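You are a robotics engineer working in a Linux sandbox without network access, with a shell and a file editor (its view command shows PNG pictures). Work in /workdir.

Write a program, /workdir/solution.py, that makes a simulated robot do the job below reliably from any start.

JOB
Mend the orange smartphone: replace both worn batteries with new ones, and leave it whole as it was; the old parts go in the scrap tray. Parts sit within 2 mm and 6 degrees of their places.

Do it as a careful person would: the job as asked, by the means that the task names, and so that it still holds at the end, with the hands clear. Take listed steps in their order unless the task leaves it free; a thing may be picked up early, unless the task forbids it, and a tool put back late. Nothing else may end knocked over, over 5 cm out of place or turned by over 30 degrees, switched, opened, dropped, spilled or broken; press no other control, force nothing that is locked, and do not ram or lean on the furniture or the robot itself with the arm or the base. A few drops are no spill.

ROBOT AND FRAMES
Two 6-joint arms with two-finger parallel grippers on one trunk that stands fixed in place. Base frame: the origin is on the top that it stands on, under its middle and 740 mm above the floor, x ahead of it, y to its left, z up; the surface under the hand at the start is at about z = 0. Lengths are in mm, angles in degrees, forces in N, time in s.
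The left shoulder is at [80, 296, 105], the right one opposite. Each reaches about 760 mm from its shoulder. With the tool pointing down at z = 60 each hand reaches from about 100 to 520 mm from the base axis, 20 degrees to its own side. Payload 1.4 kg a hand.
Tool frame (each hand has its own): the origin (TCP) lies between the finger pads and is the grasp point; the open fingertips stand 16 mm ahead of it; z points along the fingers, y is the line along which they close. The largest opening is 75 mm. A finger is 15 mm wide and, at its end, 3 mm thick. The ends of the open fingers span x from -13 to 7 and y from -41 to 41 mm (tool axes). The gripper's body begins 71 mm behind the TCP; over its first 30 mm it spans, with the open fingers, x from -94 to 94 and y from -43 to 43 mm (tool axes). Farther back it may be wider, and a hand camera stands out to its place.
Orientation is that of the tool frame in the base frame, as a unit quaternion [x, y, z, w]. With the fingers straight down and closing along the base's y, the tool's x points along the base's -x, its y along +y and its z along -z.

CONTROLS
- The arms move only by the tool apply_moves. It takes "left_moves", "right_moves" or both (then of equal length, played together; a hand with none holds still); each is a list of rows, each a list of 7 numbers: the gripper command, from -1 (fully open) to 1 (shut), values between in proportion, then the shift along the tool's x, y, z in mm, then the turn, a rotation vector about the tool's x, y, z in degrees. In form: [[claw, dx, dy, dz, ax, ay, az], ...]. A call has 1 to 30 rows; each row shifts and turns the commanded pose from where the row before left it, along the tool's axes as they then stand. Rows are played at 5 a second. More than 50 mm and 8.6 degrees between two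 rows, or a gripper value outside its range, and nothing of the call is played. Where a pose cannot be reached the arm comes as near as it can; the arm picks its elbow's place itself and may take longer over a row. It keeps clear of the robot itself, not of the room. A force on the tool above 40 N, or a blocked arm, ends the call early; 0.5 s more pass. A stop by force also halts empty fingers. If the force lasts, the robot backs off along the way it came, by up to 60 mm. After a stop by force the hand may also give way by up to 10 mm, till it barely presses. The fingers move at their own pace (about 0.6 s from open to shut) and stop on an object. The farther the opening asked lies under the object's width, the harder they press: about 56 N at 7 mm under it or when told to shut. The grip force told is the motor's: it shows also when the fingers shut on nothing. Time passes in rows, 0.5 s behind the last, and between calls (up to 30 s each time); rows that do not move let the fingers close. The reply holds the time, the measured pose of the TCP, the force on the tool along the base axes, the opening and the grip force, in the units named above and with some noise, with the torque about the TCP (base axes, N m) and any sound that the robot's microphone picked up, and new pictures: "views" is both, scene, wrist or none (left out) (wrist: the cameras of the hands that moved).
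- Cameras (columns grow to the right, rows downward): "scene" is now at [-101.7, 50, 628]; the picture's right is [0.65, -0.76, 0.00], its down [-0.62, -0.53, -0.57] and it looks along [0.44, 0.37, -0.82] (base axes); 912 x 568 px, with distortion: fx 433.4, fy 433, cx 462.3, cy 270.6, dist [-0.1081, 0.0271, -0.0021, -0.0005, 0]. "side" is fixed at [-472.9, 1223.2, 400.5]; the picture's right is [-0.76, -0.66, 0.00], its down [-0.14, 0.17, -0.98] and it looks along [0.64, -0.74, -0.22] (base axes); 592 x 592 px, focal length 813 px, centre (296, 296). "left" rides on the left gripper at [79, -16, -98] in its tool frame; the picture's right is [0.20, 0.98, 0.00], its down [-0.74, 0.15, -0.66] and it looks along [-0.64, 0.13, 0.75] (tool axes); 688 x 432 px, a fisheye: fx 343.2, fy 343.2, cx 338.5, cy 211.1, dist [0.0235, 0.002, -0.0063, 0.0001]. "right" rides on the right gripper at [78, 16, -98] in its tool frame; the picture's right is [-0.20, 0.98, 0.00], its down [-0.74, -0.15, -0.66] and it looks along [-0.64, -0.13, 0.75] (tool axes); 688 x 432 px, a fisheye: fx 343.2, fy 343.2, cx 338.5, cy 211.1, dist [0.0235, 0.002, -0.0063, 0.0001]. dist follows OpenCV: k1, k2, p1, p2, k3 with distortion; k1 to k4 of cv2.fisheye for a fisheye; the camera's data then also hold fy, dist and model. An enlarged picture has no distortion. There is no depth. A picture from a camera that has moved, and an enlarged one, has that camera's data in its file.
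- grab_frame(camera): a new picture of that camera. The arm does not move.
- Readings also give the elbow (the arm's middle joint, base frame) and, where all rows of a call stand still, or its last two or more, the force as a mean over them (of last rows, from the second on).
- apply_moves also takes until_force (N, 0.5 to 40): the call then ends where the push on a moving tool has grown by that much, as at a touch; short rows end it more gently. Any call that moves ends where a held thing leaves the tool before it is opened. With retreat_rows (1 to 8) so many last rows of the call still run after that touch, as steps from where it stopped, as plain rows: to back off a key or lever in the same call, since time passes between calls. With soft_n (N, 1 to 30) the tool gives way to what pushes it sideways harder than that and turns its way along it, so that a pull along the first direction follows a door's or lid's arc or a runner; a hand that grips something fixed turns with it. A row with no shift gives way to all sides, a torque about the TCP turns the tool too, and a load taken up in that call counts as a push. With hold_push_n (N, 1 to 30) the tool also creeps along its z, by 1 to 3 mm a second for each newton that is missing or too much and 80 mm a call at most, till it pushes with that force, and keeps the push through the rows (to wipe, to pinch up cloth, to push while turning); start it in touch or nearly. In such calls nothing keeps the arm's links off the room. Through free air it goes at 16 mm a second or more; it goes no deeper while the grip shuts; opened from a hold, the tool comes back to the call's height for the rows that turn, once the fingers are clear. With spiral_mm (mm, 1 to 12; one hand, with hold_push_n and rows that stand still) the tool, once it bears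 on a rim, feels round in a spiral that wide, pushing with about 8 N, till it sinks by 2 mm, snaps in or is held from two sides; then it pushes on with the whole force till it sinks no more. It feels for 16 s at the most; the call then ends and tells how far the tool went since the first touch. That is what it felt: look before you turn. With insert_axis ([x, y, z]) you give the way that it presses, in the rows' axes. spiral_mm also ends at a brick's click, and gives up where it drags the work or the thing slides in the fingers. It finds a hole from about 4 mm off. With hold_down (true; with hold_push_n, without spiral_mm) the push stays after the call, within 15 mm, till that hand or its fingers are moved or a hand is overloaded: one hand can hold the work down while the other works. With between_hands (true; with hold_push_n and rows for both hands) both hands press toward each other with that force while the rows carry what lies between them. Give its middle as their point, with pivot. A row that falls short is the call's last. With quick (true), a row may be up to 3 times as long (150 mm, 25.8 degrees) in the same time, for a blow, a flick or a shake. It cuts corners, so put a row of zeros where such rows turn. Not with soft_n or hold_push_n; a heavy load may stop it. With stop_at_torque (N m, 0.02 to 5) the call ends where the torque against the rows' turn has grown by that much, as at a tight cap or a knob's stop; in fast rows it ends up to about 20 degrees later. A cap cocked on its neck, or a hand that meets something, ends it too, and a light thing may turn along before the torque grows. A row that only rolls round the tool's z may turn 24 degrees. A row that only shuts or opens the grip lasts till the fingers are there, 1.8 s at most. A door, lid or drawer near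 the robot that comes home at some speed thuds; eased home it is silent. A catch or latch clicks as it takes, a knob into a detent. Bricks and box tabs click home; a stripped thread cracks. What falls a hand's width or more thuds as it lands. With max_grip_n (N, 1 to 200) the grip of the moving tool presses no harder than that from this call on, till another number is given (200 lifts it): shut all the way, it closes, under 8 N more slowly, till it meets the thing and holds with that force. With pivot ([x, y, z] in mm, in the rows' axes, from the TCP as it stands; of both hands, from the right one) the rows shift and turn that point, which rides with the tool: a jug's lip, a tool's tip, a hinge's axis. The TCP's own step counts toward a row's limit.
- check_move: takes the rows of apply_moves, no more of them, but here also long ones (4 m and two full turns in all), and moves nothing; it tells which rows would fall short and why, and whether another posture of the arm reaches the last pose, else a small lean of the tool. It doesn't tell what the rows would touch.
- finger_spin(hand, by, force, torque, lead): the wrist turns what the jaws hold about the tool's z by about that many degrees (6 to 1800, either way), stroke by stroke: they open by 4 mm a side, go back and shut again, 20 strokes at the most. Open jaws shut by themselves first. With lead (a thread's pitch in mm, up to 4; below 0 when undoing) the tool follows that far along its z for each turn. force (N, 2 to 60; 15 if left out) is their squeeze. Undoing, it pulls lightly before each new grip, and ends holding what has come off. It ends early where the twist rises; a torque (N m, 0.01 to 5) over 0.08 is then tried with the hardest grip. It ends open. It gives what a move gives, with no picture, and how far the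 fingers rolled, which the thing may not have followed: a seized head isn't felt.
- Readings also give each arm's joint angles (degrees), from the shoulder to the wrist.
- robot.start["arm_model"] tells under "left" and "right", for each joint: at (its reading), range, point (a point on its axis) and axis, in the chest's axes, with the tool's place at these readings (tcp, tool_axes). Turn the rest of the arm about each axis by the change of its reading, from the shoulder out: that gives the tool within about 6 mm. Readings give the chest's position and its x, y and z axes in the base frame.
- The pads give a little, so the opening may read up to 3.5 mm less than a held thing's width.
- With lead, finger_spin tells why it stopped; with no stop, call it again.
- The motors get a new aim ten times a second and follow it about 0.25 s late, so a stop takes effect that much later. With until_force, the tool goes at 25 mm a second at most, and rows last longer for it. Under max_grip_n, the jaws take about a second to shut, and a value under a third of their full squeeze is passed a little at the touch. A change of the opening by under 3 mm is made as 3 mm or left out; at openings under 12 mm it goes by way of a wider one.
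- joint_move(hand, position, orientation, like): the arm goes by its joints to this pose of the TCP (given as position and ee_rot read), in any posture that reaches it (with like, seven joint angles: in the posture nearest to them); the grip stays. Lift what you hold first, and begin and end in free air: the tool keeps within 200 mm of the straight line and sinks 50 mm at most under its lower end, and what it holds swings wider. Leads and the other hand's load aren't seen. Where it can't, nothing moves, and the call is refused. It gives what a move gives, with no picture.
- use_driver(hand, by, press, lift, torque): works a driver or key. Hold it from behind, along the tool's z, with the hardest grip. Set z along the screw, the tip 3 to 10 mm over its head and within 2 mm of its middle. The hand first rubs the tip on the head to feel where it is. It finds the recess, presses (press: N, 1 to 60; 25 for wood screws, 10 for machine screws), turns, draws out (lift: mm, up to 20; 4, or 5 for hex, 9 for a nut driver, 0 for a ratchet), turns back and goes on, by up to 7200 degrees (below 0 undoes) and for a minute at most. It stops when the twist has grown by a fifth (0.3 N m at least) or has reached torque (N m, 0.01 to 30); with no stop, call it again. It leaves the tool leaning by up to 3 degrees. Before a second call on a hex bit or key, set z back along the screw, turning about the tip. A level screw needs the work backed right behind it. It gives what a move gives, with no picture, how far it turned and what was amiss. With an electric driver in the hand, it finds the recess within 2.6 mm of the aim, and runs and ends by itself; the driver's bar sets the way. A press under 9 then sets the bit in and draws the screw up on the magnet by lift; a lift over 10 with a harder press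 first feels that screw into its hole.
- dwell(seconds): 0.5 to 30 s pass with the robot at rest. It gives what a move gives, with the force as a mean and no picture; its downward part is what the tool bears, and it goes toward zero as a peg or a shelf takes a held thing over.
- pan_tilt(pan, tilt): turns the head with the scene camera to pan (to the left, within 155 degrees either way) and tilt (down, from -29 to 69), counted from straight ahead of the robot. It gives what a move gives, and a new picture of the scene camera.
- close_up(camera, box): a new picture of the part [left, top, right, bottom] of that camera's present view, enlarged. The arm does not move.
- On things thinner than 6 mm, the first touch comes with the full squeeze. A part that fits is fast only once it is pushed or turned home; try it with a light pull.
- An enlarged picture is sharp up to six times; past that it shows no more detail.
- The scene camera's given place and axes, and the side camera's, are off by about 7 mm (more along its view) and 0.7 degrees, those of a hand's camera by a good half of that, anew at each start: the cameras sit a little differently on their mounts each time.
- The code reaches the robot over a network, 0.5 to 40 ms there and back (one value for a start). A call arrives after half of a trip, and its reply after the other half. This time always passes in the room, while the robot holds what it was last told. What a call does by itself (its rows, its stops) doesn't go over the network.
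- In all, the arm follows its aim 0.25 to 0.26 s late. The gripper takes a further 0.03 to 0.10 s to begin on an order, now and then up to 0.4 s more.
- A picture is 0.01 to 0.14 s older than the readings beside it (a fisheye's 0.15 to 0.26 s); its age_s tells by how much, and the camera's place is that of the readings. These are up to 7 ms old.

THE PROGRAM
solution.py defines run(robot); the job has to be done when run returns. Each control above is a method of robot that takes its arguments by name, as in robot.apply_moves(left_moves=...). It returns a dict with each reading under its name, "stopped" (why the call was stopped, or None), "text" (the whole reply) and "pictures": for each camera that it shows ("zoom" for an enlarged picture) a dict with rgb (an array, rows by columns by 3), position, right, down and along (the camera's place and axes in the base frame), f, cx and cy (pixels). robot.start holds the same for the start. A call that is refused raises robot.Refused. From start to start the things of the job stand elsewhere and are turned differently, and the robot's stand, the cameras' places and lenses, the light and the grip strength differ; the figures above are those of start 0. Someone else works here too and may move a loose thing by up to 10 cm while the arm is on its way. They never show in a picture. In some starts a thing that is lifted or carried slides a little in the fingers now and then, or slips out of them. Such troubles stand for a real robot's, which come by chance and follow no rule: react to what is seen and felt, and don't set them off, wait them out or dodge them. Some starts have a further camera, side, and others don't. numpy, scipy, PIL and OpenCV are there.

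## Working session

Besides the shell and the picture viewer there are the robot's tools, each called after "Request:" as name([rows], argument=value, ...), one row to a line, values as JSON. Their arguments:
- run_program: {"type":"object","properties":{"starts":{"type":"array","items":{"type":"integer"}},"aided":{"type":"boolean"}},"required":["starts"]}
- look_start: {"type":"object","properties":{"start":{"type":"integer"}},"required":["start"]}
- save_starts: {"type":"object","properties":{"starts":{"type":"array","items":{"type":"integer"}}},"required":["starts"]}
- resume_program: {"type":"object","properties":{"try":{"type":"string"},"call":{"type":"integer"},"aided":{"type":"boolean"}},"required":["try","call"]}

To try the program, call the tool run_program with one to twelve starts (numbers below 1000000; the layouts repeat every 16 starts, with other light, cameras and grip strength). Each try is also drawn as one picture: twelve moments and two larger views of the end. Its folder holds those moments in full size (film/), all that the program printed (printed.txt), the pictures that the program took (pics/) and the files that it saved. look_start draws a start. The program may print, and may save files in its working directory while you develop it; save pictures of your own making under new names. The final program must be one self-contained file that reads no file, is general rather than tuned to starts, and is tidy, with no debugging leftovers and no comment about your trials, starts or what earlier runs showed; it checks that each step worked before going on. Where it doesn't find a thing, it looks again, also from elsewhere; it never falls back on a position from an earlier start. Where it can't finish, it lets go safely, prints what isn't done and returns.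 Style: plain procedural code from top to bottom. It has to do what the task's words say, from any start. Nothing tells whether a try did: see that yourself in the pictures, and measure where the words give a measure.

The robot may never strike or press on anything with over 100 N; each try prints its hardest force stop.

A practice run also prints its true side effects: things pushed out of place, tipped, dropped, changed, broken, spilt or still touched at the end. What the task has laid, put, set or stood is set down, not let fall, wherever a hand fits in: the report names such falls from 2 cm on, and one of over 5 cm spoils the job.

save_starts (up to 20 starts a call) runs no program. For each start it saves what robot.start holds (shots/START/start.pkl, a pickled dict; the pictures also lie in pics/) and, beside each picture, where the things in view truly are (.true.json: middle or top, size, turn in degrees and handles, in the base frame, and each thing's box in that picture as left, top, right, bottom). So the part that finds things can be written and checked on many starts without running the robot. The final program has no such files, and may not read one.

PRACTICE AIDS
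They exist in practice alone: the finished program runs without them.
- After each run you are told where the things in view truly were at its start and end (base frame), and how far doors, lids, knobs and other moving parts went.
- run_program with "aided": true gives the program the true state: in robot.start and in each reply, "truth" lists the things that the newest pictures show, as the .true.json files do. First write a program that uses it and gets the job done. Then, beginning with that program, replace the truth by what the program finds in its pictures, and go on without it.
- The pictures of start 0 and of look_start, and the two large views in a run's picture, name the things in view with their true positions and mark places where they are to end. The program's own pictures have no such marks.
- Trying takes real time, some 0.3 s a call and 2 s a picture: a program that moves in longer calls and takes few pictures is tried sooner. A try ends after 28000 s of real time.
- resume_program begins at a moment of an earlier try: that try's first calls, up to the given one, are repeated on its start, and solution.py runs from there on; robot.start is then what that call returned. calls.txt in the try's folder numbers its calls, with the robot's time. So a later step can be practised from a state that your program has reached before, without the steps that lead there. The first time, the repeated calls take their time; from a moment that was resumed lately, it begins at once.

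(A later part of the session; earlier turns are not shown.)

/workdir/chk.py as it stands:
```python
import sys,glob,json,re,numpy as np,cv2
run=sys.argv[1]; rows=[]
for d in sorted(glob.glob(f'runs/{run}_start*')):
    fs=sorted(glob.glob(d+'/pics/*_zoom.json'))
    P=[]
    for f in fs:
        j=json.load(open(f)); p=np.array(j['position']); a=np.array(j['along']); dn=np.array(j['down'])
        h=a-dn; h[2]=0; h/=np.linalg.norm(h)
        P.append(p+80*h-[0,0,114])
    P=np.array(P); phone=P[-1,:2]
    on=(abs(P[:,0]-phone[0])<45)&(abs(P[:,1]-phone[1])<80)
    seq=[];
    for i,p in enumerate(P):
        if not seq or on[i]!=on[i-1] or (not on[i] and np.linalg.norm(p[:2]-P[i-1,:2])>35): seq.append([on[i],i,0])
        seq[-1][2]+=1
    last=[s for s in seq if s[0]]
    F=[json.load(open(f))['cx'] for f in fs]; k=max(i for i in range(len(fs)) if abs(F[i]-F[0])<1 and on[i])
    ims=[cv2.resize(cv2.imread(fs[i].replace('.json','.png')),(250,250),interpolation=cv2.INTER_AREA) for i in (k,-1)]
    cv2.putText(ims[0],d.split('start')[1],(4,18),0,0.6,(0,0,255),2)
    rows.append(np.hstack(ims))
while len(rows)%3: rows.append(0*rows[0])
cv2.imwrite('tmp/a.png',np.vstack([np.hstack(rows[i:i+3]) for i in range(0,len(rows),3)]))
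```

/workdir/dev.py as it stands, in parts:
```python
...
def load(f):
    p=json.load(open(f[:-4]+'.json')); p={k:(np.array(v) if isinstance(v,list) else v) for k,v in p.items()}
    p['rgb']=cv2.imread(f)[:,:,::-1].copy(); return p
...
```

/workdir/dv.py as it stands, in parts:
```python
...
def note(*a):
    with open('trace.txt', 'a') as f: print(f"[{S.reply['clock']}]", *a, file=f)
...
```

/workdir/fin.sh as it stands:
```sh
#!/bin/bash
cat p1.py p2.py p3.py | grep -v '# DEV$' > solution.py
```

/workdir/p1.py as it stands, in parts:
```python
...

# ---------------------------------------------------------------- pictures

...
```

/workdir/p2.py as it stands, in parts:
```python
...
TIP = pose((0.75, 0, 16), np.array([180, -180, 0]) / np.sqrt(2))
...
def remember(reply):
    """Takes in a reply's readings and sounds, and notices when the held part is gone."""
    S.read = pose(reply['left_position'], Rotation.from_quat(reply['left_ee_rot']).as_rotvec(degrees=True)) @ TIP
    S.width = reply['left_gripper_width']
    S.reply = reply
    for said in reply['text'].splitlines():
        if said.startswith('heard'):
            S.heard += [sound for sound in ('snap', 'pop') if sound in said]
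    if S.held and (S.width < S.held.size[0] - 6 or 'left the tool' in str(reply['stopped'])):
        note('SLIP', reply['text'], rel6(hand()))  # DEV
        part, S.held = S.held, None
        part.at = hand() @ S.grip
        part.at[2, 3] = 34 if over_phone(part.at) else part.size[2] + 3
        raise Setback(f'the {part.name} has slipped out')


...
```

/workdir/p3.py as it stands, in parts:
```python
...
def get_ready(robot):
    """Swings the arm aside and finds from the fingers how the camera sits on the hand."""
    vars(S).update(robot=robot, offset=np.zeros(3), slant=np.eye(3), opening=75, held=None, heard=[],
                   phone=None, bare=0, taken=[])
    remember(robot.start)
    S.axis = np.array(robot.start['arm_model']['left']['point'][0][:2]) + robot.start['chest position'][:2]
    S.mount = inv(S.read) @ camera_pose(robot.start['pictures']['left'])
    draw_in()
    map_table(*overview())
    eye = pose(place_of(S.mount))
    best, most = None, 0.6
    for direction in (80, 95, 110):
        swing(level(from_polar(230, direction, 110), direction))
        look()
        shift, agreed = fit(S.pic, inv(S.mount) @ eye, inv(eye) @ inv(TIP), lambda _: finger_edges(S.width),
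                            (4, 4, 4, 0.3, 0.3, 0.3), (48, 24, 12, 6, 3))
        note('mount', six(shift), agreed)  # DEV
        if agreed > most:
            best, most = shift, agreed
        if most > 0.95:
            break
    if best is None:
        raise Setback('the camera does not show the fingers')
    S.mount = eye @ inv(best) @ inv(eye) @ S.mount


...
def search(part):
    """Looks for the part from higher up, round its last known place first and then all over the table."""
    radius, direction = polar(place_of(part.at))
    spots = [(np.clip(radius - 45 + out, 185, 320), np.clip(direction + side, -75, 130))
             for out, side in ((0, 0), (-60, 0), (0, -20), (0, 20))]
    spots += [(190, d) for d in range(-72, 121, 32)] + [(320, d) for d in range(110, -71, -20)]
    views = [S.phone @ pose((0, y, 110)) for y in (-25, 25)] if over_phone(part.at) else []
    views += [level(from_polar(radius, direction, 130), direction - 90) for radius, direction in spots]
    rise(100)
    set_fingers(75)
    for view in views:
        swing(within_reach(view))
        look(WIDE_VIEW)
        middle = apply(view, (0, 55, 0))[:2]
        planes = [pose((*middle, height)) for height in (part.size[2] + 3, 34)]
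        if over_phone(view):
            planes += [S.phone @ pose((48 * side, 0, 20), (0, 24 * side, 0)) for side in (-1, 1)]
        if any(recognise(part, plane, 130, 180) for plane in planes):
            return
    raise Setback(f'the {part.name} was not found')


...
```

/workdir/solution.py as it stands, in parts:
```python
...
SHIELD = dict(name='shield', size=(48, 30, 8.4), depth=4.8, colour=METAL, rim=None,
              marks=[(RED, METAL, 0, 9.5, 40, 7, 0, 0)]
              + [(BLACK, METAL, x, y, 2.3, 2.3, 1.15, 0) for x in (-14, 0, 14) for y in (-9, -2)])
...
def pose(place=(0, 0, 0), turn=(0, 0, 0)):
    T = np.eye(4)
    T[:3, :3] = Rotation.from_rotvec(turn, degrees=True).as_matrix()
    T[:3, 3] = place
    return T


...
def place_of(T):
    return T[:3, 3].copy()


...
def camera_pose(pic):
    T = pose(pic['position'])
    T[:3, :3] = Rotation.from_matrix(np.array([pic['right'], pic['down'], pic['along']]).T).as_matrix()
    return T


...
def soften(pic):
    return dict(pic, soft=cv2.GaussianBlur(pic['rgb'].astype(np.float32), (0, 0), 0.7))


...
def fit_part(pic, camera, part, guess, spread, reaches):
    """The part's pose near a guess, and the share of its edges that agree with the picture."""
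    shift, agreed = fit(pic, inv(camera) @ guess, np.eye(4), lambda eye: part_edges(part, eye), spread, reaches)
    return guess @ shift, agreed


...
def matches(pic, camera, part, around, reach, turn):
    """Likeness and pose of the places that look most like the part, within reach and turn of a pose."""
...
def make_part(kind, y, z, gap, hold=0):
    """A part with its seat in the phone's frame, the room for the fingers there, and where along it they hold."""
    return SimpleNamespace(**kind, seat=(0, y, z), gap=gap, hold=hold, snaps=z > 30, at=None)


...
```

View /workdir/tmp/a.png

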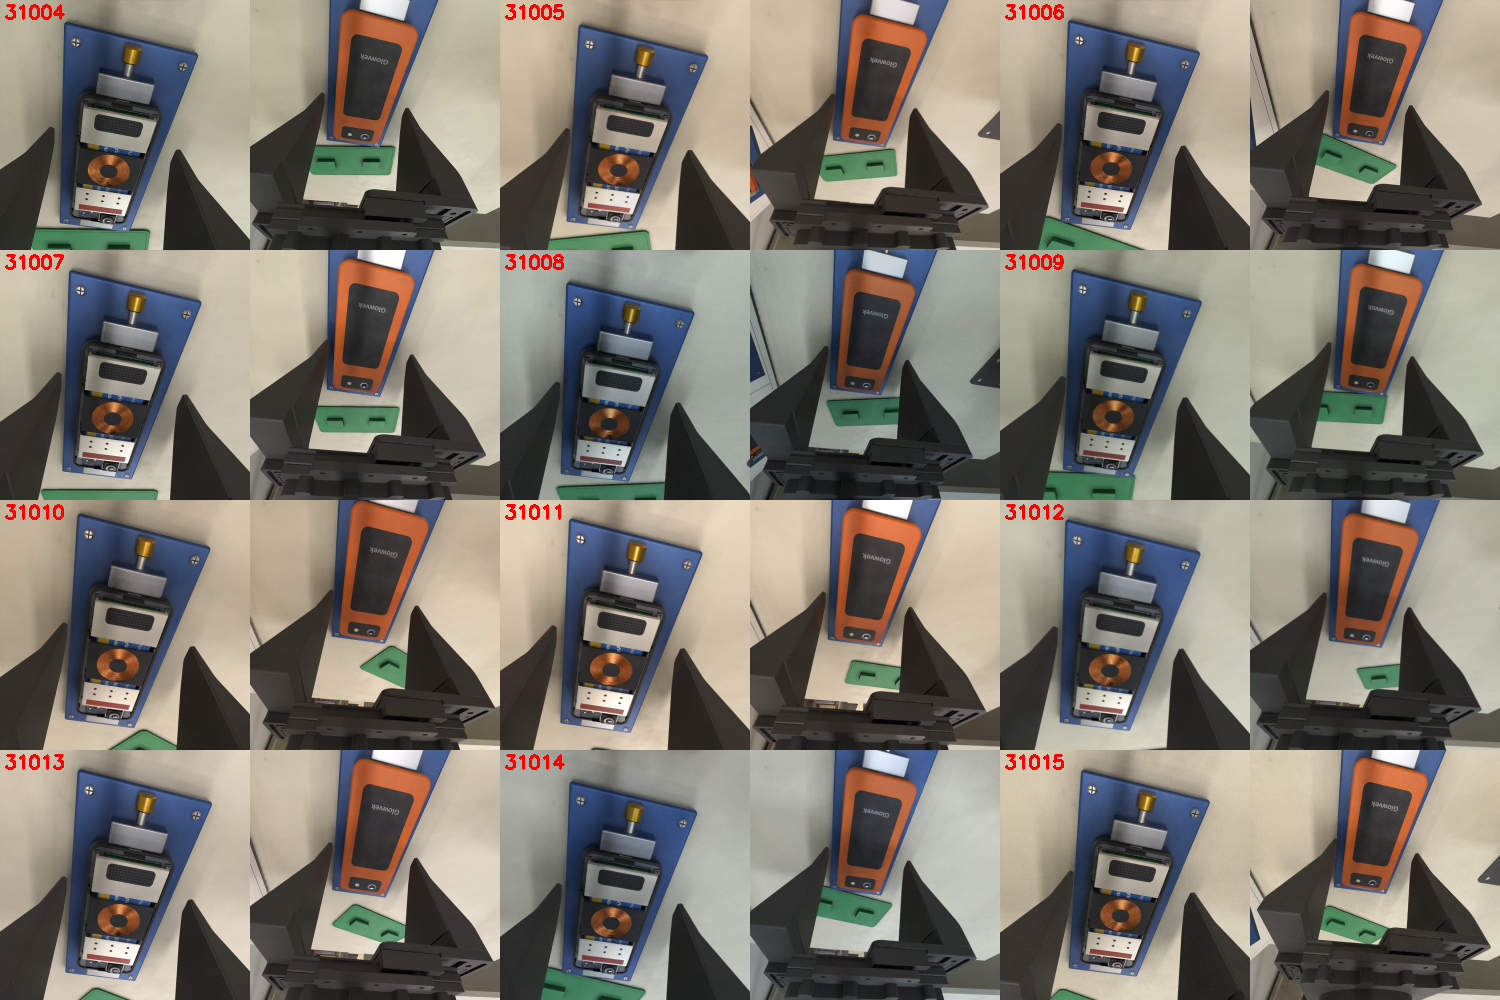

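View /workdir/tmp/b.png

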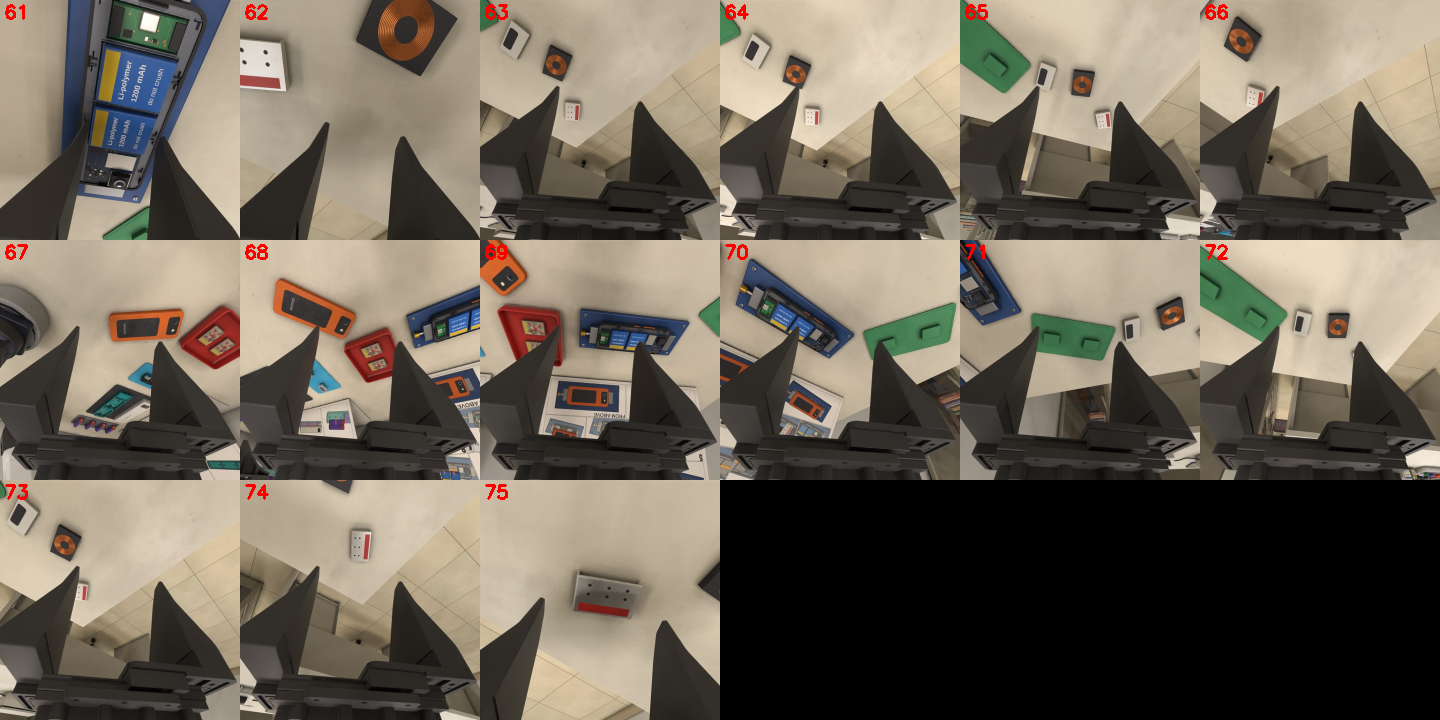

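```bash
cd /workdir && cat > t30.py <<'E'
import glob,json,numpy as np,cv2
from solution import *
fs=sorted(glob.glob('runs/029_start31010/pics/*_zoom.json'))
sh=make_part(SHIELD,27,30.6,8)
for i in (63,64,65,66,74):
    j=json.load(open(fs[i])); j['rgb']=cv2.imread(fs[i].replace('.json','.png'))[...,::-1]; pic=soften(j); cam=camera_pose(pic)
    h=np.array(j['along'])-np.array(j['down']); h[2]=0; h/=norm(h)
    tip=np.array(j['position'])[:2]+79*h[:2]
    plane=pose((*(tip+55*h[:2]),11.4))
    out=[]
    for like,w in matches(pic,cam,sh,plane,130,180):
        wh,ag=fit_part(pic,cam,sh,w,(4,4,6,1.5,1,3),(14,7,3))
        out.append((round(like,2),np.round(place_of(wh)),round(ag,2)))
    print(i,'tip',tip.round(),'r',round(norm(tip-[60,300])),out)
E
python t30.py
```

```text
63 tip [ 61. 342.] r 42 []
64 tip [ 56. 474.] r 174 [(0.7, array([-57., 609.,   6.]), np.float64(0.37)), (0.64, array([-80., 610.,   7.]), np.float64(0.51)), (0.57, array([ -8., 536.,  13.]), np.float64(0.05)), (0.56, array([ 40., 547.,  12.]), np.float64(0.04))]
65 tip [117. 352.] r 77 []
66 tip [ 77. 417.] r 118 [(0.55, array([ 39., 540.,  12.]), np.float64(0.03)), (0.53, array([ -4., 536.,  13.]), np.float64(0.03)), (0.48, array([ 14., 554.,   7.]), np.float64(0.08)), (0.47, array([ 41., 521.,  12.]), np.float64(0.04))]
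74 tip [ 27. 453.] r 157 []
```

```bash
cd /workdir && sed -i "s/h=np.array(j\['along'\])-np.array(j\['down'\]); h\[2\]=0; h\/=norm(h)/h=np.cross([0,0,1],j['right']); h\/=norm(h); h=apply(level((0,0,0),-11.5),h) if abs(wrap(np.degrees(np.arctan2(h[1],h[0]))-11.5-np.degrees(np.arctan2(j['position'][1]-300,j['position'][0]-60))))<abs(wrap(np.degrees(np.arctan2(h[1],h[0]))+11.5-np.degrees(np.arctan2(j['position'][1]-300,j['position'][0]-60)))) else apply(level((0,0,0),11.5),h)/; s/round(ag,2)/round(float(ag),2)/" t30.py && python t30.py | cut -c1-260
```

```text
63 tip [ 87. 362.] r 68 []
64 tip [ 92. 345.] r 56 []
65 tip [106. 344.] r 64 []
66 tip [ 70. 366.] r 67 []
74 tip [ 51. 469.] r 169 []
```

```bash
cd /workdir && sed -i "s/h=np.cross(\[0,0,1\],j\['right'\])/h=-np.cross([0,0,1],j['right'])/" t30.py && python t30.py | cut -c1-260
```

```text
63 tip [ -7. 485.] r 197 [(0.92, array([-62., 616.,   9.]), 0.51), (0.79, array([-79., 607.,   8.]), 0.51), (0.59, array([-69., 589.,  10.]), 0.23), (0.57, array([ -9., 538.,  12.]), 0.05)]
64 tip [ -1. 469.] r 180 [(0.91, array([-62., 618.,   9.]), 0.51), (0.66, array([-78., 606.,  12.]), 0.51), (0.57, array([ -8., 536.,  12.]), 0.04), (0.56, array([ 40., 548.,  12.]), 0.05)]
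65 tip [ 61. 492.] r 192 [(0.89, array([-64., 623.,   9.]), 0.51), (0.6, array([ -9., 546.,  12.]), 0.09), (0.58, array([ 36., 553.,  12.]), 0.01), (0.53, array([  8., 563.,   8.]), 0.09)]
66 tip [-52. 462.] r 197 [(0.8, array([-61., 607.,  13.]), 0.46), (0.55, array([ 39., 541.,  12.]), 0.04), (0.54, array([ -5., 538.,  13.]), 0.03), (0.49, array([ 14., 552.,   7.]), 0.06)]
74 tip [-32. 600.] r 314 [(0.93, array([-63., 604.,  21.]), 1.0), (0.67, array([-82., 597.,   9.]), 0.51), (0.55, array([-72., 580.,  10.]), 0.25), (0.53, array([-71., 617.,  16.]), 0.61)]
```

```bash
cd /workdir && python - <<'E'
s=open('p3.py').read()
a='''             for out, side in ((0, 0), (-60, 0), (0, -20), (0, 20))]
    spots += [(190, d) for d in range(-72, 121, 32)] + [(320, d) for d in range(110, -71, -20)]
'''
b='''             for out, side in ((0, 0), (75, 0), (-60, 0), (35, -20), (35, 20))]
    spots += [(190, d) for d in range(-72, 121, 32)] + [(320, d) for d in range(110, -71, -20)]
    spots += [(255, d) for d in range(-72, 121, 24)]
'''
assert s.count(a)==1
open('p3.py','w').write(s.replace(a,b))
E
./fin.sh; python -c "import solution"; diff final_b.py solution.py; cp solution.py final_c.py; grep -c "DEV\|note(" solution.py
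```

```text
605c605
<              for out, side in ((0, 0), (-60, 0), (0, -20), (0, 20))]
---
>              for out, side in ((0, 0), (75, 0), (-60, 0), (35, -20), (35, 20))]
606a607
>     spots += [(255, d) for d in range(-72, 121, 24)]
0
```

Request:
run_program(starts=[31010])

```text
start 31010: the program ran to its end; ended at 547 s after 420 calls; force stops 0; side effects: none; picture: runs/030_start31010/film.png
truly, at the start (base frame, mm): blue battery middle [250.0, 515.0, 14.0], turned -119.0 degrees; blue battery middle [179.0, 553.0, 14.0], turned -119.0 degrees; phone cover middle [319.0, 348.0, 29.0], turned -90.0 degrees; scrap tray top [349.0, 163.0, 4.0], turned -90.0 degrees; power bank cover middle [404.0, -188.0, 10.0], turned -90.0 degrees; black work mat middle [354.0, -188.0, 2.0], turned -90.0 degrees; scrap tray middle [349.0, 163.0, 11.0], turned -90.0 degrees; power bank case middle [312.0, -188.0, 10.0], turned -90.0 degrees; orange phone leaflet middle [570.0, 381.0, 133.0], turned -90.0 degrees; power bank leaflet middle [583.0, -188.0, 133.0], turned -90.0 degrees; charge display middle [389.0, -8.0, 14.0], turned -90.0 degrees; small parts mat middle [349.0, -8.0, 5.0], turned -90.0 degrees; charger board middle [315.0, -8.0, 14.0], turned -90.0 degrees; green parts mat middle [214.0, 534.0, 5.0], turned -119.0 degrees
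truly, at the end (base frame, mm): blue battery middle [319.0, 355.0, 26.0], turned -90.0 degrees; blue battery middle [319.0, 322.0, 26.0], turned -90.0 degrees; phone cover middle [319.0, 348.0, 29.0], turned -90.0 degrees; worn battery middle [371.0, 161.0, 8.0], turned 180.0 degrees; worn battery middle [323.0, 163.0, 8.0], turned 180.0 degrees; scrap tray top [349.0, 163.0, 4.0], turned -90.0 degrees; power bank cover middle [404.0, -188.0, 10.0], turned -90.0 degrees; black work mat middle [354.0, -188.0, 2.0], turned -90.0 degrees; power bank case middle [312.0, -188.0, 10.0], turned -90.0 degrees; power bank leaflet middle [583.0, -188.0, 133.0], turned -90.0 degrees; scrap tray middle [349.0, 163.0, 11.0], turned -90.0 degrees; green parts mat middle [214.0, 534.0, 5.0], turned -119.0 degrees; orange phone leaflet middle [570.0, 381.0, 133.0], turned -90.0 degrees; charge display middle [389.0, -8.0, 14.0], turned -90.0 degrees; small parts mat middle [349.0, -8.0, 5.0], turned -90.0 degrees; charger board middle [315.0, -8.0, 14.0], turned -90.0 degrees
```

Request:
run_program(starts=[520008,520009,520010,520011,520012,520013,520014,520015,520016,520017])

```text
start 520008: the program ran to its end; ended at 527 s after 424 calls; force stops 0; side effects: none; picture: runs/031_start520008/film.png
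truly, at the start (base frame, mm): blue battery middle [412.0, 562.0, 14.0], turned -117.0 degrees; blue battery middle [340.0, 599.0, 14.0], turned -117.0 degrees; phone cover middle [369.0, 348.0, 29.0], turned -90.0 degrees; scrap tray top [399.0, 163.0, 4.0], turned -90.0 degrees; black work mat middle [404.0, -188.0, 2.0], turned -90.0 degrees; scrap tray middle [399.0, 163.0, 11.0], turned -90.0 degrees; power bank cover middle [454.0, -188.0, 10.0], turned -90.0 degrees; power bank case middle [362.0, -188.0, 10.0], turned -90.0 degrees; orange phone leaflet middle [634.0, 327.0, 133.0], turned -86.0 degrees; power bank leaflet middle [633.0, -188.0, 133.0], turned -90.0 degrees; green parts mat middle [376.0, 581.0, 5.0], turned -117.0 degrees; charger board middle [365.0, -8.0, 14.0], turned -90.0 degrees; charge display middle [439.0, -8.0, 14.0], turned -90.0 degrees; small parts mat middle [399.0, -8.0, 5.0], turned -90.0 degrees
truly, at the end (base frame, mm): blue battery middle [369.0, 355.0, 26.0], turned -90.0 degrees; blue battery middle [369.0, 321.0, 26.0], turned -90.0 degrees; phone cover middle [369.0, 348.0, 29.0], turned -90.0 degrees; worn battery middle [418.0, 162.0, 8.0], turned 180.0 degrees; worn battery middle [369.0, 164.0, 8.0], turned 180.0 degrees; scrap tray top [399.0, 163.0, 4.0], turned -90.0 degrees; black work mat middle [404.0, -188.0, 2.0], turned -90.0 degrees; power bank cover middle [454.0, -188.0, 10.0], turned -90.0 degrees; power bank case middle [362.0, -188.0, 10.0], turned -90.0 degrees; scrap tray middle [399.0, 163.0, 11.0], turned -90.0 degrees; power bank leaflet middle [633.0, -188.0, 133.0], turned -90.0 degrees; green parts mat middle [376.0, 581.0, 5.0], turned -117.0 degrees; charger board middle [365.0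, -8.0, 14.0], turned -90.0 degrees; charge display middle [439.0, -8.0, 14.0], turned -90.0 degrees; small parts mat middle [399.0, -8.0, 5.0], turned -90.0 degrees; orange phone leaflet middle [634.0, 327.0, 133.0], turned -86.0 degrees

start 520009: the program ran to its end; ended at 692 s after 551 calls; force stops 0; side effects: none; picture: runs/031_start520009/film.png
truly, at the start (base frame, mm): blue battery middle [318.0, 516.0, 14.0], turned -90.0 degrees; blue battery middle [238.0, 515.0, 14.0], turned -90.0 degrees; phone cover middle [319.0, 348.0, 29.0], turned -90.0 degrees; scrap tray top [349.0, 163.0, 4.0], turned -90.0 degrees; power bank cover middle [404.0, -188.0, 10.0], turned -90.0 degrees; black work mat middle [354.0, -188.0, 2.0], turned -90.0 degrees; scrap tray middle [349.0, 163.0, 11.0], turned -90.0 degrees; power bank case middle [312.0, -188.0, 10.0], turned -90.0 degrees; orange phone leaflet middle [584.0, 379.0, 133.0], turned -93.0 degrees; power bank leaflet middle [583.0, -188.0, 133.0], turned -90.0 degrees; green parts mat middle [278.0, 515.0, 5.0], turned -90.0 degrees; charge display middle [389.0, -8.0, 14.0], turned -90.0 degrees; small parts mat middle [349.0, -8.0, 5.0], turned -90.0 degrees; charger board middle [315.0, -8.0, 14.0], turned -90.0 degrees
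truly, at the end (base frame, mm): blue battery middle [319.0, 355.0, 26.0], turned -90.0 degrees; blue battery middle [319.0, 322.0, 26.0], turned -90.0 degrees; phone cover middle [319.0, 348.0, 29.0], turned -90.0 degrees; worn battery middle [372.0, 163.0, 8.0], turned 180.0 degrees; worn battery middle [321.0, 164.0, 8.0], turned 180.0 degrees; scrap tray top [349.0, 163.0, 4.0], turned -90.0 degrees; power bank cover middle [404.0, -188.0, 10.0], turned -90.0 degrees; black work mat middle [354.0, -188.0, 2.0], turned -90.0 degrees; power bank case middle [312.0, -188.0, 10.0], turned -90.0 degrees; green parts mat middle [278.0, 515.0, 5.0], turned -89.0 degrees; power bank leaflet middle [583.0, -188.0, 133.0], turned -90.0 degrees; scrap tray middle [349.0, 163.0, 11.0], turned -90.0 degrees; orange phone leaflet middle [584.0, 379.0, 133.0], turned -93.0 degrees; charge display middle [389.0, -8.0, 14.0], turned -90.0 degrees; small parts mat middle [349.0, -8.0, 5.0], turned -90.0 degrees; charger board middle [315.0, -8.0, 14.0], turned -90.0 degrees
Trying again, since the grip on the worn battery is not right.
Trying again, since the grip on the worn battery is not right.
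Trying again, since the grip on the worn battery is not right.
Trying again, since the new battery has slipped out.
Trying again, since the shield has slipped out.

start 520010: the program ran to its end; ended at 578 s after 444 calls; force stops 0; side effects: none; picture: runs/031_start520010/film.png
truly, at the start (base frame, mm): blue battery middle [260.0, 566.0, 14.0], turned -99.0 degrees; blue battery middle [181.0, 578.0, 14.0], turned -99.0 degrees; phone cover middle [319.0, 398.0, 29.0], turned -90.0 degrees; scrap tray top [349.0, 213.0, 4.0], turned -90.0 degrees; scrap tray middle [349.0, 213.0, 11.0], turned -90.0 degrees; orange phone leaflet middle [558.0, 354.0, 133.0], turned -84.0 degrees; power bank cover middle [404.0, -138.0, 10.0], turned -90.0 degrees; black work mat middle [354.0, -138.0, 2.0], turned -90.0 degrees; power bank case middle [312.0, -138.0, 10.0], turned -90.0 degrees; power bank leaflet middle [583.0, -138.0, 133.0], turned -90.0 degrees; charge display middle [389.0, 42.0, 14.0], turned -90.0 degrees; small parts mat middle [349.0, 42.0, 5.0], turned -90.0 degrees; charger board middle [315.0, 42.0, 14.0], turned -90.0 degrees; green parts mat middle [221.0, 572.0, 5.0], turned -99.0 degrees
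truly, at the end (base frame, mm): blue battery middle [319.0, 405.0, 26.0], turned -90.0 degrees; blue battery middle [319.0, 372.0, 26.0], turned -90.0 degrees; phone cover middle [319.0, 398.0, 29.0], turned -90.0 degrees; worn battery middle [370.0, 214.0, 8.0], turned 179.0 degrees; worn battery middle [324.0, 212.0, 8.0], turned -179.0 degrees; scrap tray top [349.0, 213.0, 4.0], turned -90.0 degrees; power bank cover middle [404.0, -138.0, 10.0], turned -90.0 degrees; black work mat middle [354.0, -138.0, 2.0], turned -90.0 degrees; scrap tray middle [349.0, 213.0, 11.0], turned -90.0 degrees; power bank case middle [312.0, -138.0, 10.0], turned -90.0 degrees; green parts mat middle [221.0, 572.0, 5.0], turned -99.0 degrees; power bank leaflet middle [583.0, -138.0, 133.0], turned -90.0 degrees; orange phone leaflet middle [558.0, 354.0, 133.0], turned -84.0 degrees; charge display middle [389.0, 42.0, 14.0], turned -90.0 degrees; charger board middle [315.0, 42.0, 14.0], turned -90.0 degrees; small parts mat middle [349.0, 42.0, 5.0], turned -90.0 degrees
Trying again, since the coil has slipped out.

start 520011: the program ran to its end; ended at 529 s after 432 calls; force stops 0; side effects: none; picture: runs/031_start520011/film.png
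truly, at the start (base frame, mm): blue battery middle [295.0, 556.0, 14.0], turned -64.0 degrees; blue battery middle [223.0, 521.0, 14.0], turned -64.0 degrees; phone cover middle [369.0, 348.0, 29.0], turned -90.0 degrees; scrap tray top [399.0, 163.0, 4.0], turned -90.0 degrees; black work mat middle [404.0, -188.0, 2.0], turned -90.0 degrees; power bank cover middle [454.0, -188.0, 10.0], turned -90.0 degrees; power bank case middle [362.0, -188.0, 10.0], turned -90.0 degrees; scrap tray middle [399.0, 163.0, 11.0], turned -90.0 degrees; orange phone leaflet middle [598.0, 277.0, 133.0], turned -87.0 degrees; power bank leaflet middle [633.0, -188.0, 133.0], turned -90.0 degrees; green parts mat middle [259.0, 539.0, 5.0], turned -64.0 degrees; charge display middle [439.0, -8.0, 14.0], turned -90.0 degrees; charger board middle [365.0, -8.0, 14.0], turned -90.0 degrees; small parts mat middle [399.0, -8.0, 5.0], turned -90.0 degrees
truly, at the end (base frame, mm): blue battery middle [369.0, 355.0, 26.0], turned -90.0 degrees; blue battery middle [369.0, 321.0, 26.0], turned -90.0 degrees; phone cover middle [369.0, 348.0, 29.0], turned -90.0 degrees; worn battery middle [421.0, 161.0, 8.0], turned 179.0 degrees; worn battery middle [374.0, 161.0, 8.0], turned -178.0 degrees; scrap tray top [399.0, 163.0, 4.0], turned -90.0 degrees; black work mat middle [404.0, -188.0, 2.0], turned -90.0 degrees; power bank cover middle [454.0, -188.0, 10.0], turned -90.0 degrees; power bank case middle [362.0, -188.0, 10.0], turned -90.0 degrees; scrap tray middle [399.0, 163.0, 11.0], turned -90.0 degrees; green parts mat middle [259.0, 539.0, 5.0], turned -64.0 degrees; power bank leaflet middle [633.0, -188.0, 133.0], turned -90.0 degrees; orange phone leaflet middle [598.0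, 277.0, 133.0], turned -87.0 degrees; charge display middle [439.0, -8.0, 14.0], turned -90.0 degrees; charger board middle [365.0, -8.0, 14.0], turned -90.0 degrees; small parts mat middle [399.0, -8.0, 5.0], turned -90.0 degrees

start 520012: the program ran to its end; ended at 618 s after 480 calls; force stops 0; side effects: none; picture: runs/031_start520012/film.png
truly, at the start (base frame, mm): blue battery middle [359.0, 515.0, 14.0], turned -79.0 degrees; blue battery middle [280.0, 500.0, 14.0], turned -79.0 degrees; phone cover middle [319.0, 348.0, 29.0], turned -90.0 degrees; scrap tray top [349.0, 163.0, 4.0], turned -90.0 degrees; power bank cover middle [404.0, -188.0, 10.0], turned -90.0 degrees; black work mat middle [354.0, -188.0, 2.0], turned -90.0 degrees; orange phone leaflet middle [568.0, 331.0, 133.0], turned -95.0 degrees; scrap tray middle [349.0, 163.0, 11.0], turned -90.0 degrees; power bank case middle [312.0, -188.0, 10.0], turned -90.0 degrees; power bank leaflet middle [583.0, -188.0, 133.0], turned -90.0 degrees; green parts mat middle [320.0, 507.0, 5.0], turned -79.0 degrees; charge display middle [389.0, -8.0, 14.0], turned -90.0 degrees; small parts mat middle [349.0, -8.0, 5.0], turned -90.0 degrees; charger board middle [315.0, -8.0, 14.0], turned -90.0 degrees
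truly, at the end (base frame, mm): blue battery middle [319.0, 355.0, 26.0], turned -90.0 degrees; blue battery middle [319.0, 321.0, 26.0], turned -90.0 degrees; phone cover middle [319.0, 348.0, 29.0], turned -90.0 degrees; worn battery middle [374.0, 164.0, 8.0], turned 179.0 degrees; worn battery middle [326.0, 166.0, 8.0], turned -179.0 degrees; scrap tray top [349.0, 163.0, 4.0], turned -90.0 degrees; power bank cover middle [404.0, -188.0, 10.0], turned -90.0 degrees; black work mat middle [354.0, -188.0, 2.0], turned -90.0 degrees; power bank case middle [312.0, -188.0, 10.0], turned -90.0 degrees; green parts mat middle [320.0, 507.0, 5.0], turned -79.0 degrees; power bank leaflet middle [583.0, -188.0, 133.0], turned -90.0 degrees; scrap tray middle [349.0, 163.0, 11.0], turned -90.0 degrees; orange phone leaflet middle [568.0, 331.0, 133.0], turned -95.0 degrees; charge display middle [389.0, -8.0, 14.0], turned -90.0 degrees; small parts mat middle [349.0, -8.0, 5.0], turned -90.0 degrees; charger board middle [315.0, -8.0, 14.0], turned -90.0 degrees
Trying again, since the shield has slipped out.
Trying again, since the shield has slipped out.
Trying again, since the shield has slipped out.

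start 520013: the program ran to its end; ended at 564 s after 455 calls; force stops 0; side effects: none; picture: runs/031_start520013/film.png
truly, at the start (base frame, mm): blue battery middle [303.0, 540.0, 14.0], turned -69.0 degrees; blue battery middle [228.0, 511.0, 14.0], turned -69.0 degrees; phone cover middle [269.0, 348.0, 29.0], turned -90.0 degrees; scrap tray top [299.0, 163.0, 4.0], turned -90.0 degrees; orange phone leaflet middle [512.0, 407.0, 133.0], turned -83.0 degrees; power bank cover middle [354.0, -188.0, 10.0], turned -90.0 degrees; power bank leaflet middle [533.0, -188.0, 133.0], turned -90.0 degrees; black work mat middle [304.0, -188.0, 2.0], turned -90.0 degrees; scrap tray middle [299.0, 163.0, 11.0], turned -90.0 degrees; power bank case middle [262.0, -188.0, 10.0], turned -90.0 degrees; green parts mat middle [266.0, 526.0, 5.0], turned -69.0 degrees; charge display middle [339.0, -8.0, 14.0], turned -90.0 degrees; small parts mat middle [299.0, -8.0, 5.0], turned -90.0 degrees; charger board middle [265.0, -8.0, 14.0], turned -90.0 degrees
truly, at the end (base frame, mm): blue battery middle [269.0, 355.0, 26.0], turned -90.0 degrees; blue battery middle [269.0, 321.0, 26.0], turned -90.0 degrees; phone cover middle [269.0, 348.0, 29.0], turned -90.0 degrees; worn battery middle [322.0, 164.0, 8.0], turned 180.0 degrees; worn battery middle [275.0, 161.0, 8.0], turned -180.0 degrees; scrap tray top [299.0, 163.0, 4.0], turned -90.0 degrees; power bank cover middle [354.0, -188.0, 10.0], turned -90.0 degrees; power bank leaflet middle [533.0, -188.0, 133.0], turned -90.0 degrees; black work mat middle [304.0, -188.0, 2.0], turned -90.0 degrees; green parts mat middle [266.0, 526.0, 5.0], turned -69.0 degrees; power bank case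 middle [262.0, -188.0, 10.0], turned -90.0 degrees; scrap tray middle [299.0, 163.0, 11.0], turned -90.0 degrees; orange phone leaflet middle [512.0, 407.0, 133.0], turned -83.0 degrees; charge display middle [339.0, -8.0, 14.0], turned -90.0 degrees; small parts mat middle [299.0, -8.0, 5.0], turned -90.0 degrees; charger board middle [265.0, -8.0, 14.0], turned -90.0 degrees

start 520014: the program ran to its end; ended at 511 s after 419 calls; force stops 0; side effects: none; picture: runs/031_start520014/film.png
truly, at the start (base frame, mm): blue battery middle [360.0, 505.0, 14.0], turned -111.0 degrees; blue battery middle [286.0, 534.0, 14.0], turned -111.0 degrees; phone cover middle [319.0, 348.0, 29.0], turned -90.0 degrees; scrap tray top [349.0, 163.0, 4.0], turned -90.0 degrees; orange phone leaflet middle [539.0, 294.0, 133.0], turned -90.0 degrees; power bank cover middle [404.0, -188.0, 10.0], turned -90.0 degrees; black work mat middle [354.0, -188.0, 2.0], turned -90.0 degrees; scrap tray middle [349.0, 163.0, 11.0], turned -90.0 degrees; power bank case middle [312.0, -188.0, 10.0], turned -90.0 degrees; power bank leaflet middle [583.0, -188.0, 133.0], turned -90.0 degrees; green parts mat middle [323.0, 519.0, 5.0], turned -111.0 degrees; charge display middle [389.0, -8.0, 14.0], turned -90.0 degrees; small parts mat middle [349.0, -8.0, 5.0], turned -90.0 degrees; charger board middle [315.0, -8.0, 14.0], turned -90.0 degrees
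truly, at the end (base frame, mm): blue battery middle [319.0, 355.0, 26.0], turned -90.0 degrees; blue battery middle [319.0, 322.0, 26.0], turned -90.0 degrees; phone cover middle [319.0, 348.0, 29.0], turned -90.0 degrees; worn battery middle [372.0, 165.0, 8.0], turned 179.0 degrees; worn battery middle [324.0, 162.0, 8.0], turned -180.0 degrees; scrap tray top [349.0, 163.0, 4.0], turned -90.0 degrees; power bank cover middle [404.0, -188.0, 10.0], turned -90.0 degrees; black work mat middle [354.0, -188.0, 2.0], turned -90.0 degrees; power bank case middle [312.0, -188.0, 10.0], turned -90.0 degrees; power bank leaflet middle [583.0, -188.0, 133.0], turned -90.0 degrees; green parts mat middle [323.0, 519.0, 5.0], turned -111.0 degrees; scrap tray middle [349.0, 163.0, 11.0], turned -90.0 degrees; orange phone leaflet middle [539.0, 294.0, 133.0], turned -90.0 degrees; charge display middle [389.0, -8.0, 14.0], turned -90.0 degrees; small parts mat middle [349.0, -8.0, 5.0], turned -90.0 degrees; charger board middle [315.0, -8.0, 14.0], turned -90.0 degrees

start 520015: the program ran to its end; ended at 568 s after 468 calls; force stops 0; side effects: none; picture: runs/031_start520015/film.png
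truly, at the start (base frame, mm): blue battery middle [393.0, 591.0, 14.0], turned -79.0 degrees; blue battery middle [314.0, 576.0, 14.0], turned -79.0 degrees; phone cover middle [369.0, 398.0, 29.0], turned -90.0 degrees; scrap tray top [399.0, 213.0, 4.0], turned -90.0 degrees; black work mat middle [404.0, -138.0, 2.0], turned -90.0 degrees; power bank cover middle [454.0, -138.0, 10.0], turned -90.0 degrees; power bank case middle [362.0, -138.0, 10.0], turned -90.0 degrees; green parts mat middle [353.0, 584.0, 5.0], turned -79.0 degrees; power bank leaflet middle [633.0, -138.0, 133.0], turned -90.0 degrees; charge display middle [439.0, 42.0, 14.0], turned -90.0 degrees; charger board middle [365.0, 42.0, 14.0], turned -90.0 degrees; small parts mat middle [399.0, 42.0, 5.0], turned -90.0 degrees
truly, at the end (base frame, mm): blue battery middle [369.0, 405.0, 26.0], turned -90.0 degrees; blue battery middle [369.0, 372.0, 26.0], turned -90.0 degrees; phone cover middle [369.0, 398.0, 29.0], turned -90.0 degrees; worn battery middle [424.0, 213.0, 8.0], turned 179.0 degrees; worn battery middle [370.0, 213.0, 8.0], turned 180.0 degrees; scrap tray top [399.0, 213.0, 4.0], turned -90.0 degrees; black work mat middle [404.0, -138.0, 2.0], turned -90.0 degrees; power bank cover middle [454.0, -138.0, 10.0], turned -90.0 degrees; power bank case middle [362.0, -138.0, 10.0], turned -90.0 degrees; scrap tray middle [399.0, 213.0, 11.0], turned -90.0 degrees; green parts mat middle [353.0, 584.0, 5.0], turned -79.0 degrees; power bank leaflet middle [633.0, -138.0, 133.0], turned -90.0 degrees; charger board middle [365.0, 42.0, 14.0], turned -90.0 degrees; charge display middle [439.0, 42.0, 14.0], turned -90.0 degrees; small parts mat middle [399.0, 42.0,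 5.0], turned -90.0 degrees; orange phone leaflet middle [636.0, 500.0, 133.0], turned -93.0 degrees
Trying again, since the cover has slipped out.

start 520016: the program ran to its end; ended at 524 s after 408 calls; force stops 0; side effects: none; picture: runs/031_start520016/film.png
truly, at the start (base frame, mm): blue battery middle [269.0, 522.0, 14.0], turned -75.0 degrees; blue battery middle [191.0, 501.0, 14.0], turned -75.0 degrees; phone cover middle [269.0, 348.0, 29.0], turned -90.0 degrees; scrap tray top [299.0, 163.0, 4.0], turned -90.0 degrees; power bank cover middle [354.0, -188.0, 10.0], turned -90.0 degrees; scrap tray middle [299.0, 163.0, 11.0], turned -90.0 degrees; power bank leaflet middle [533.0, -188.0, 133.0], turned -90.0 degrees; black work mat middle [304.0, -188.0, 2.0], turned -90.0 degrees; power bank case middle [262.0, -188.0, 10.0], turned -90.0 degrees; orange phone leaflet middle [488.0, 445.0, 133.0], turned -91.0 degrees; charge display middle [339.0, -8.0, 14.0], turned -90.0 degrees; small parts mat middle [299.0, -8.0, 5.0], turned -90.0 degrees; charger board middle [265.0, -8.0, 14.0], turned -90.0 degrees; green parts mat middle [230.0, 511.0, 5.0], turned -75.0 degrees
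truly, at the end (base frame, mm): blue battery middle [269.0, 355.0, 26.0], turned -90.0 degrees; blue battery middle [269.0, 322.0, 26.0], turned -90.0 degrees; phone cover middle [269.0, 348.0, 29.0], turned -90.0 degrees; worn battery middle [320.0, 162.0, 8.0], turned -180.0 degrees; worn battery middle [271.0, 158.0, 8.0], turned 179.0 degrees; scrap tray top [299.0, 163.0, 4.0], turned -90.0 degrees; power bank cover middle [354.0, -188.0, 10.0], turned -90.0 degrees; power bank leaflet middle [533.0, -188.0, 133.0], turned -90.0 degrees; black work mat middle [304.0, -188.0, 2.0], turned -90.0 degrees; green parts mat middle [230.0, 511.0, 5.0], turned -75.0 degrees; power bank case middle [262.0, -188.0, 10.0], turned -90.0 degrees; orange phone leaflet middle [488.0, 445.0, 133.0], turned -91.0 degrees; scrap tray middle [299.0, 163.0, 11.0], turned -90.0 degrees; charge display middle [339.0, -8.0, 14.0], turned -90.0 degrees; small parts mat middle [299.0, -8.0, 5.0], turned -90.0 degrees; charger board middle [265.0, -8.0, 14.0], turned -90.0 degrees

start 520017: the program ran to its end; ended at 528 s after 430 calls; force stops 0; side effects: none; picture: runs/031_start520017/film.png
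truly, at the start (base frame, mm): blue battery middle [433.0, 562.0, 14.0], turned -81.0 degrees; blue battery middle [354.0, 549.0, 14.0], turned -81.0 degrees; phone cover middle [369.0, 398.0, 29.0], turned -90.0 degrees; scrap tray top [399.0, 213.0, 4.0], turned -90.0 degrees; black work mat middle [404.0, -138.0, 2.0], turned -90.0 degrees; power bank cover middle [454.0, -138.0, 10.0], turned -90.0 degrees; power bank case middle [362.0, -138.0, 10.0], turned -90.0 degrees; green parts mat middle [394.0, 555.0, 5.0], turned -81.0 degrees; power bank leaflet middle [633.0, -138.0, 133.0], turned -90.0 degrees; charger board middle [365.0, 42.0, 14.0], turned -90.0 degrees; charge display middle [439.0, 42.0, 14.0], turned -90.0 degrees; small parts mat middle [399.0, 42.0, 5.0], turned -90.0 degrees
truly, at the end (base frame, mm): blue battery middle [369.0, 405.0, 26.0], turned -90.0 degrees; blue battery middle [369.0, 371.0, 26.0], turned -90.0 degrees; phone cover middle [369.0, 398.0, 29.0], turned -90.0 degrees; worn battery middle [423.0, 216.0, 8.0], turned 180.0 degrees; worn battery middle [376.0, 211.0, 8.0], turned 180.0 degrees; scrap tray top [399.0, 213.0, 4.0], turned -90.0 degrees; black work mat middle [404.0, -138.0, 2.0], turned -90.0 degrees; power bank cover middle [454.0, -138.0, 10.0], turned -90.0 degrees; power bank case middle [362.0, -138.0, 10.0], turned -90.0 degrees; scrap tray middle [399.0, 213.0, 11.0], turned -90.0 degrees; green parts mat middle [394.0, 555.0, 5.0], turned -81.0 degrees; power bank leaflet middle [633.0, -138.0, 133.0], turned -90.0 degrees; charger board middle [365.0, 42.0, 14.0], turned -90.0 degrees; charge display middle [439.0, 42.0, 14.0], turned -90.0 degrees; small parts mat middle [399.0, 42.0,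 5.0], turned -90.0 degrees; orange phone leaflet middle [645.0, 419.0, 133.0], turned -91.0 degrees
```

Request:
save_starts(starts=[520009,520012])

```text
shots/520009: start.pkl, pics/000_scene.true.json, pics/000_right.true.json, pics/000_left.true.json, pics/000_side.true.json
shots/520012: start.pkl, pics/000_scene.true.json, pics/000_right.true.json, pics/000_left.true.json, pics/000_side.true.json
```

```bash
cd /workdir && python chk.py 031 && cp tmp/a.png tmp/sheet031.png && cat > probe.py <<'E'


real_run = run
def run(robot):
    import pickle
    first = pickle.load(open(f'/workdir/shots/{START}/start.pkl', 'rb'))
    now = dict(robot.start)
    T = pose(first['left_position'], Rotation.from_quat(first['left_ee_rot']).as_rotvec(degrees=True)) @ TIP
    N = pose(now['left_position'], Rotation.from_quat(now['left_ee_rot']).as_rotvec(degrees=True)) @ TIP
    C = N @ inv(T) @ camera_pose(first['pictures']['left'])
    now['arm_model'] = first['arm_model']
    now['pictures'] = {'left': dict(position=C[:3, 3], right=C[:3, 0], down=C[:3, 1], along=C[:3, 2])}
    robot.start = now
    global draw_in
    real, calls = draw_in, []
    def draw_in():
        if calls: real()
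        calls.append(1)
    real_run(robot)
E
(cat p1.py p2.py dv.py p3.py probe.py; echo "START = 520009") > solution.py; python - <<'E'
import pickle
d=pickle.load(open('/workdir/shots/520009/start.pkl','rb'))
keep={k:d[k] for k in ('left_position','left_ee_rot','arm_model')}
for s in (520009,520012):
    d=pickle.load(open(f'/workdir/shots/{s}/start.pkl','rb'))
    keep={k:d[k] for k in ('left_position','left_ee_rot','arm_model')}
    keep['pictures']={'left':{k:[float(v) for v in d['pictures']['left'][k]] for k in ('position','right','down','along')}}
    open(f'/workdir/tmp/first{s}.py','w').write('FIRST = '+repr(keep)+'\n')
s=open('/workdir/probe.py').read().replace("pickle.load(open(f'/workdir/shots/{START}/start.pkl', 'rb'))","FIRST")
open('/workdir/probe.py','w').write(s)
E
cat p1.py p2.py dv.py p3.py probe.py tmp/first520009.py > solution.py; python -c "import solution"
```

```text
(no output)
```

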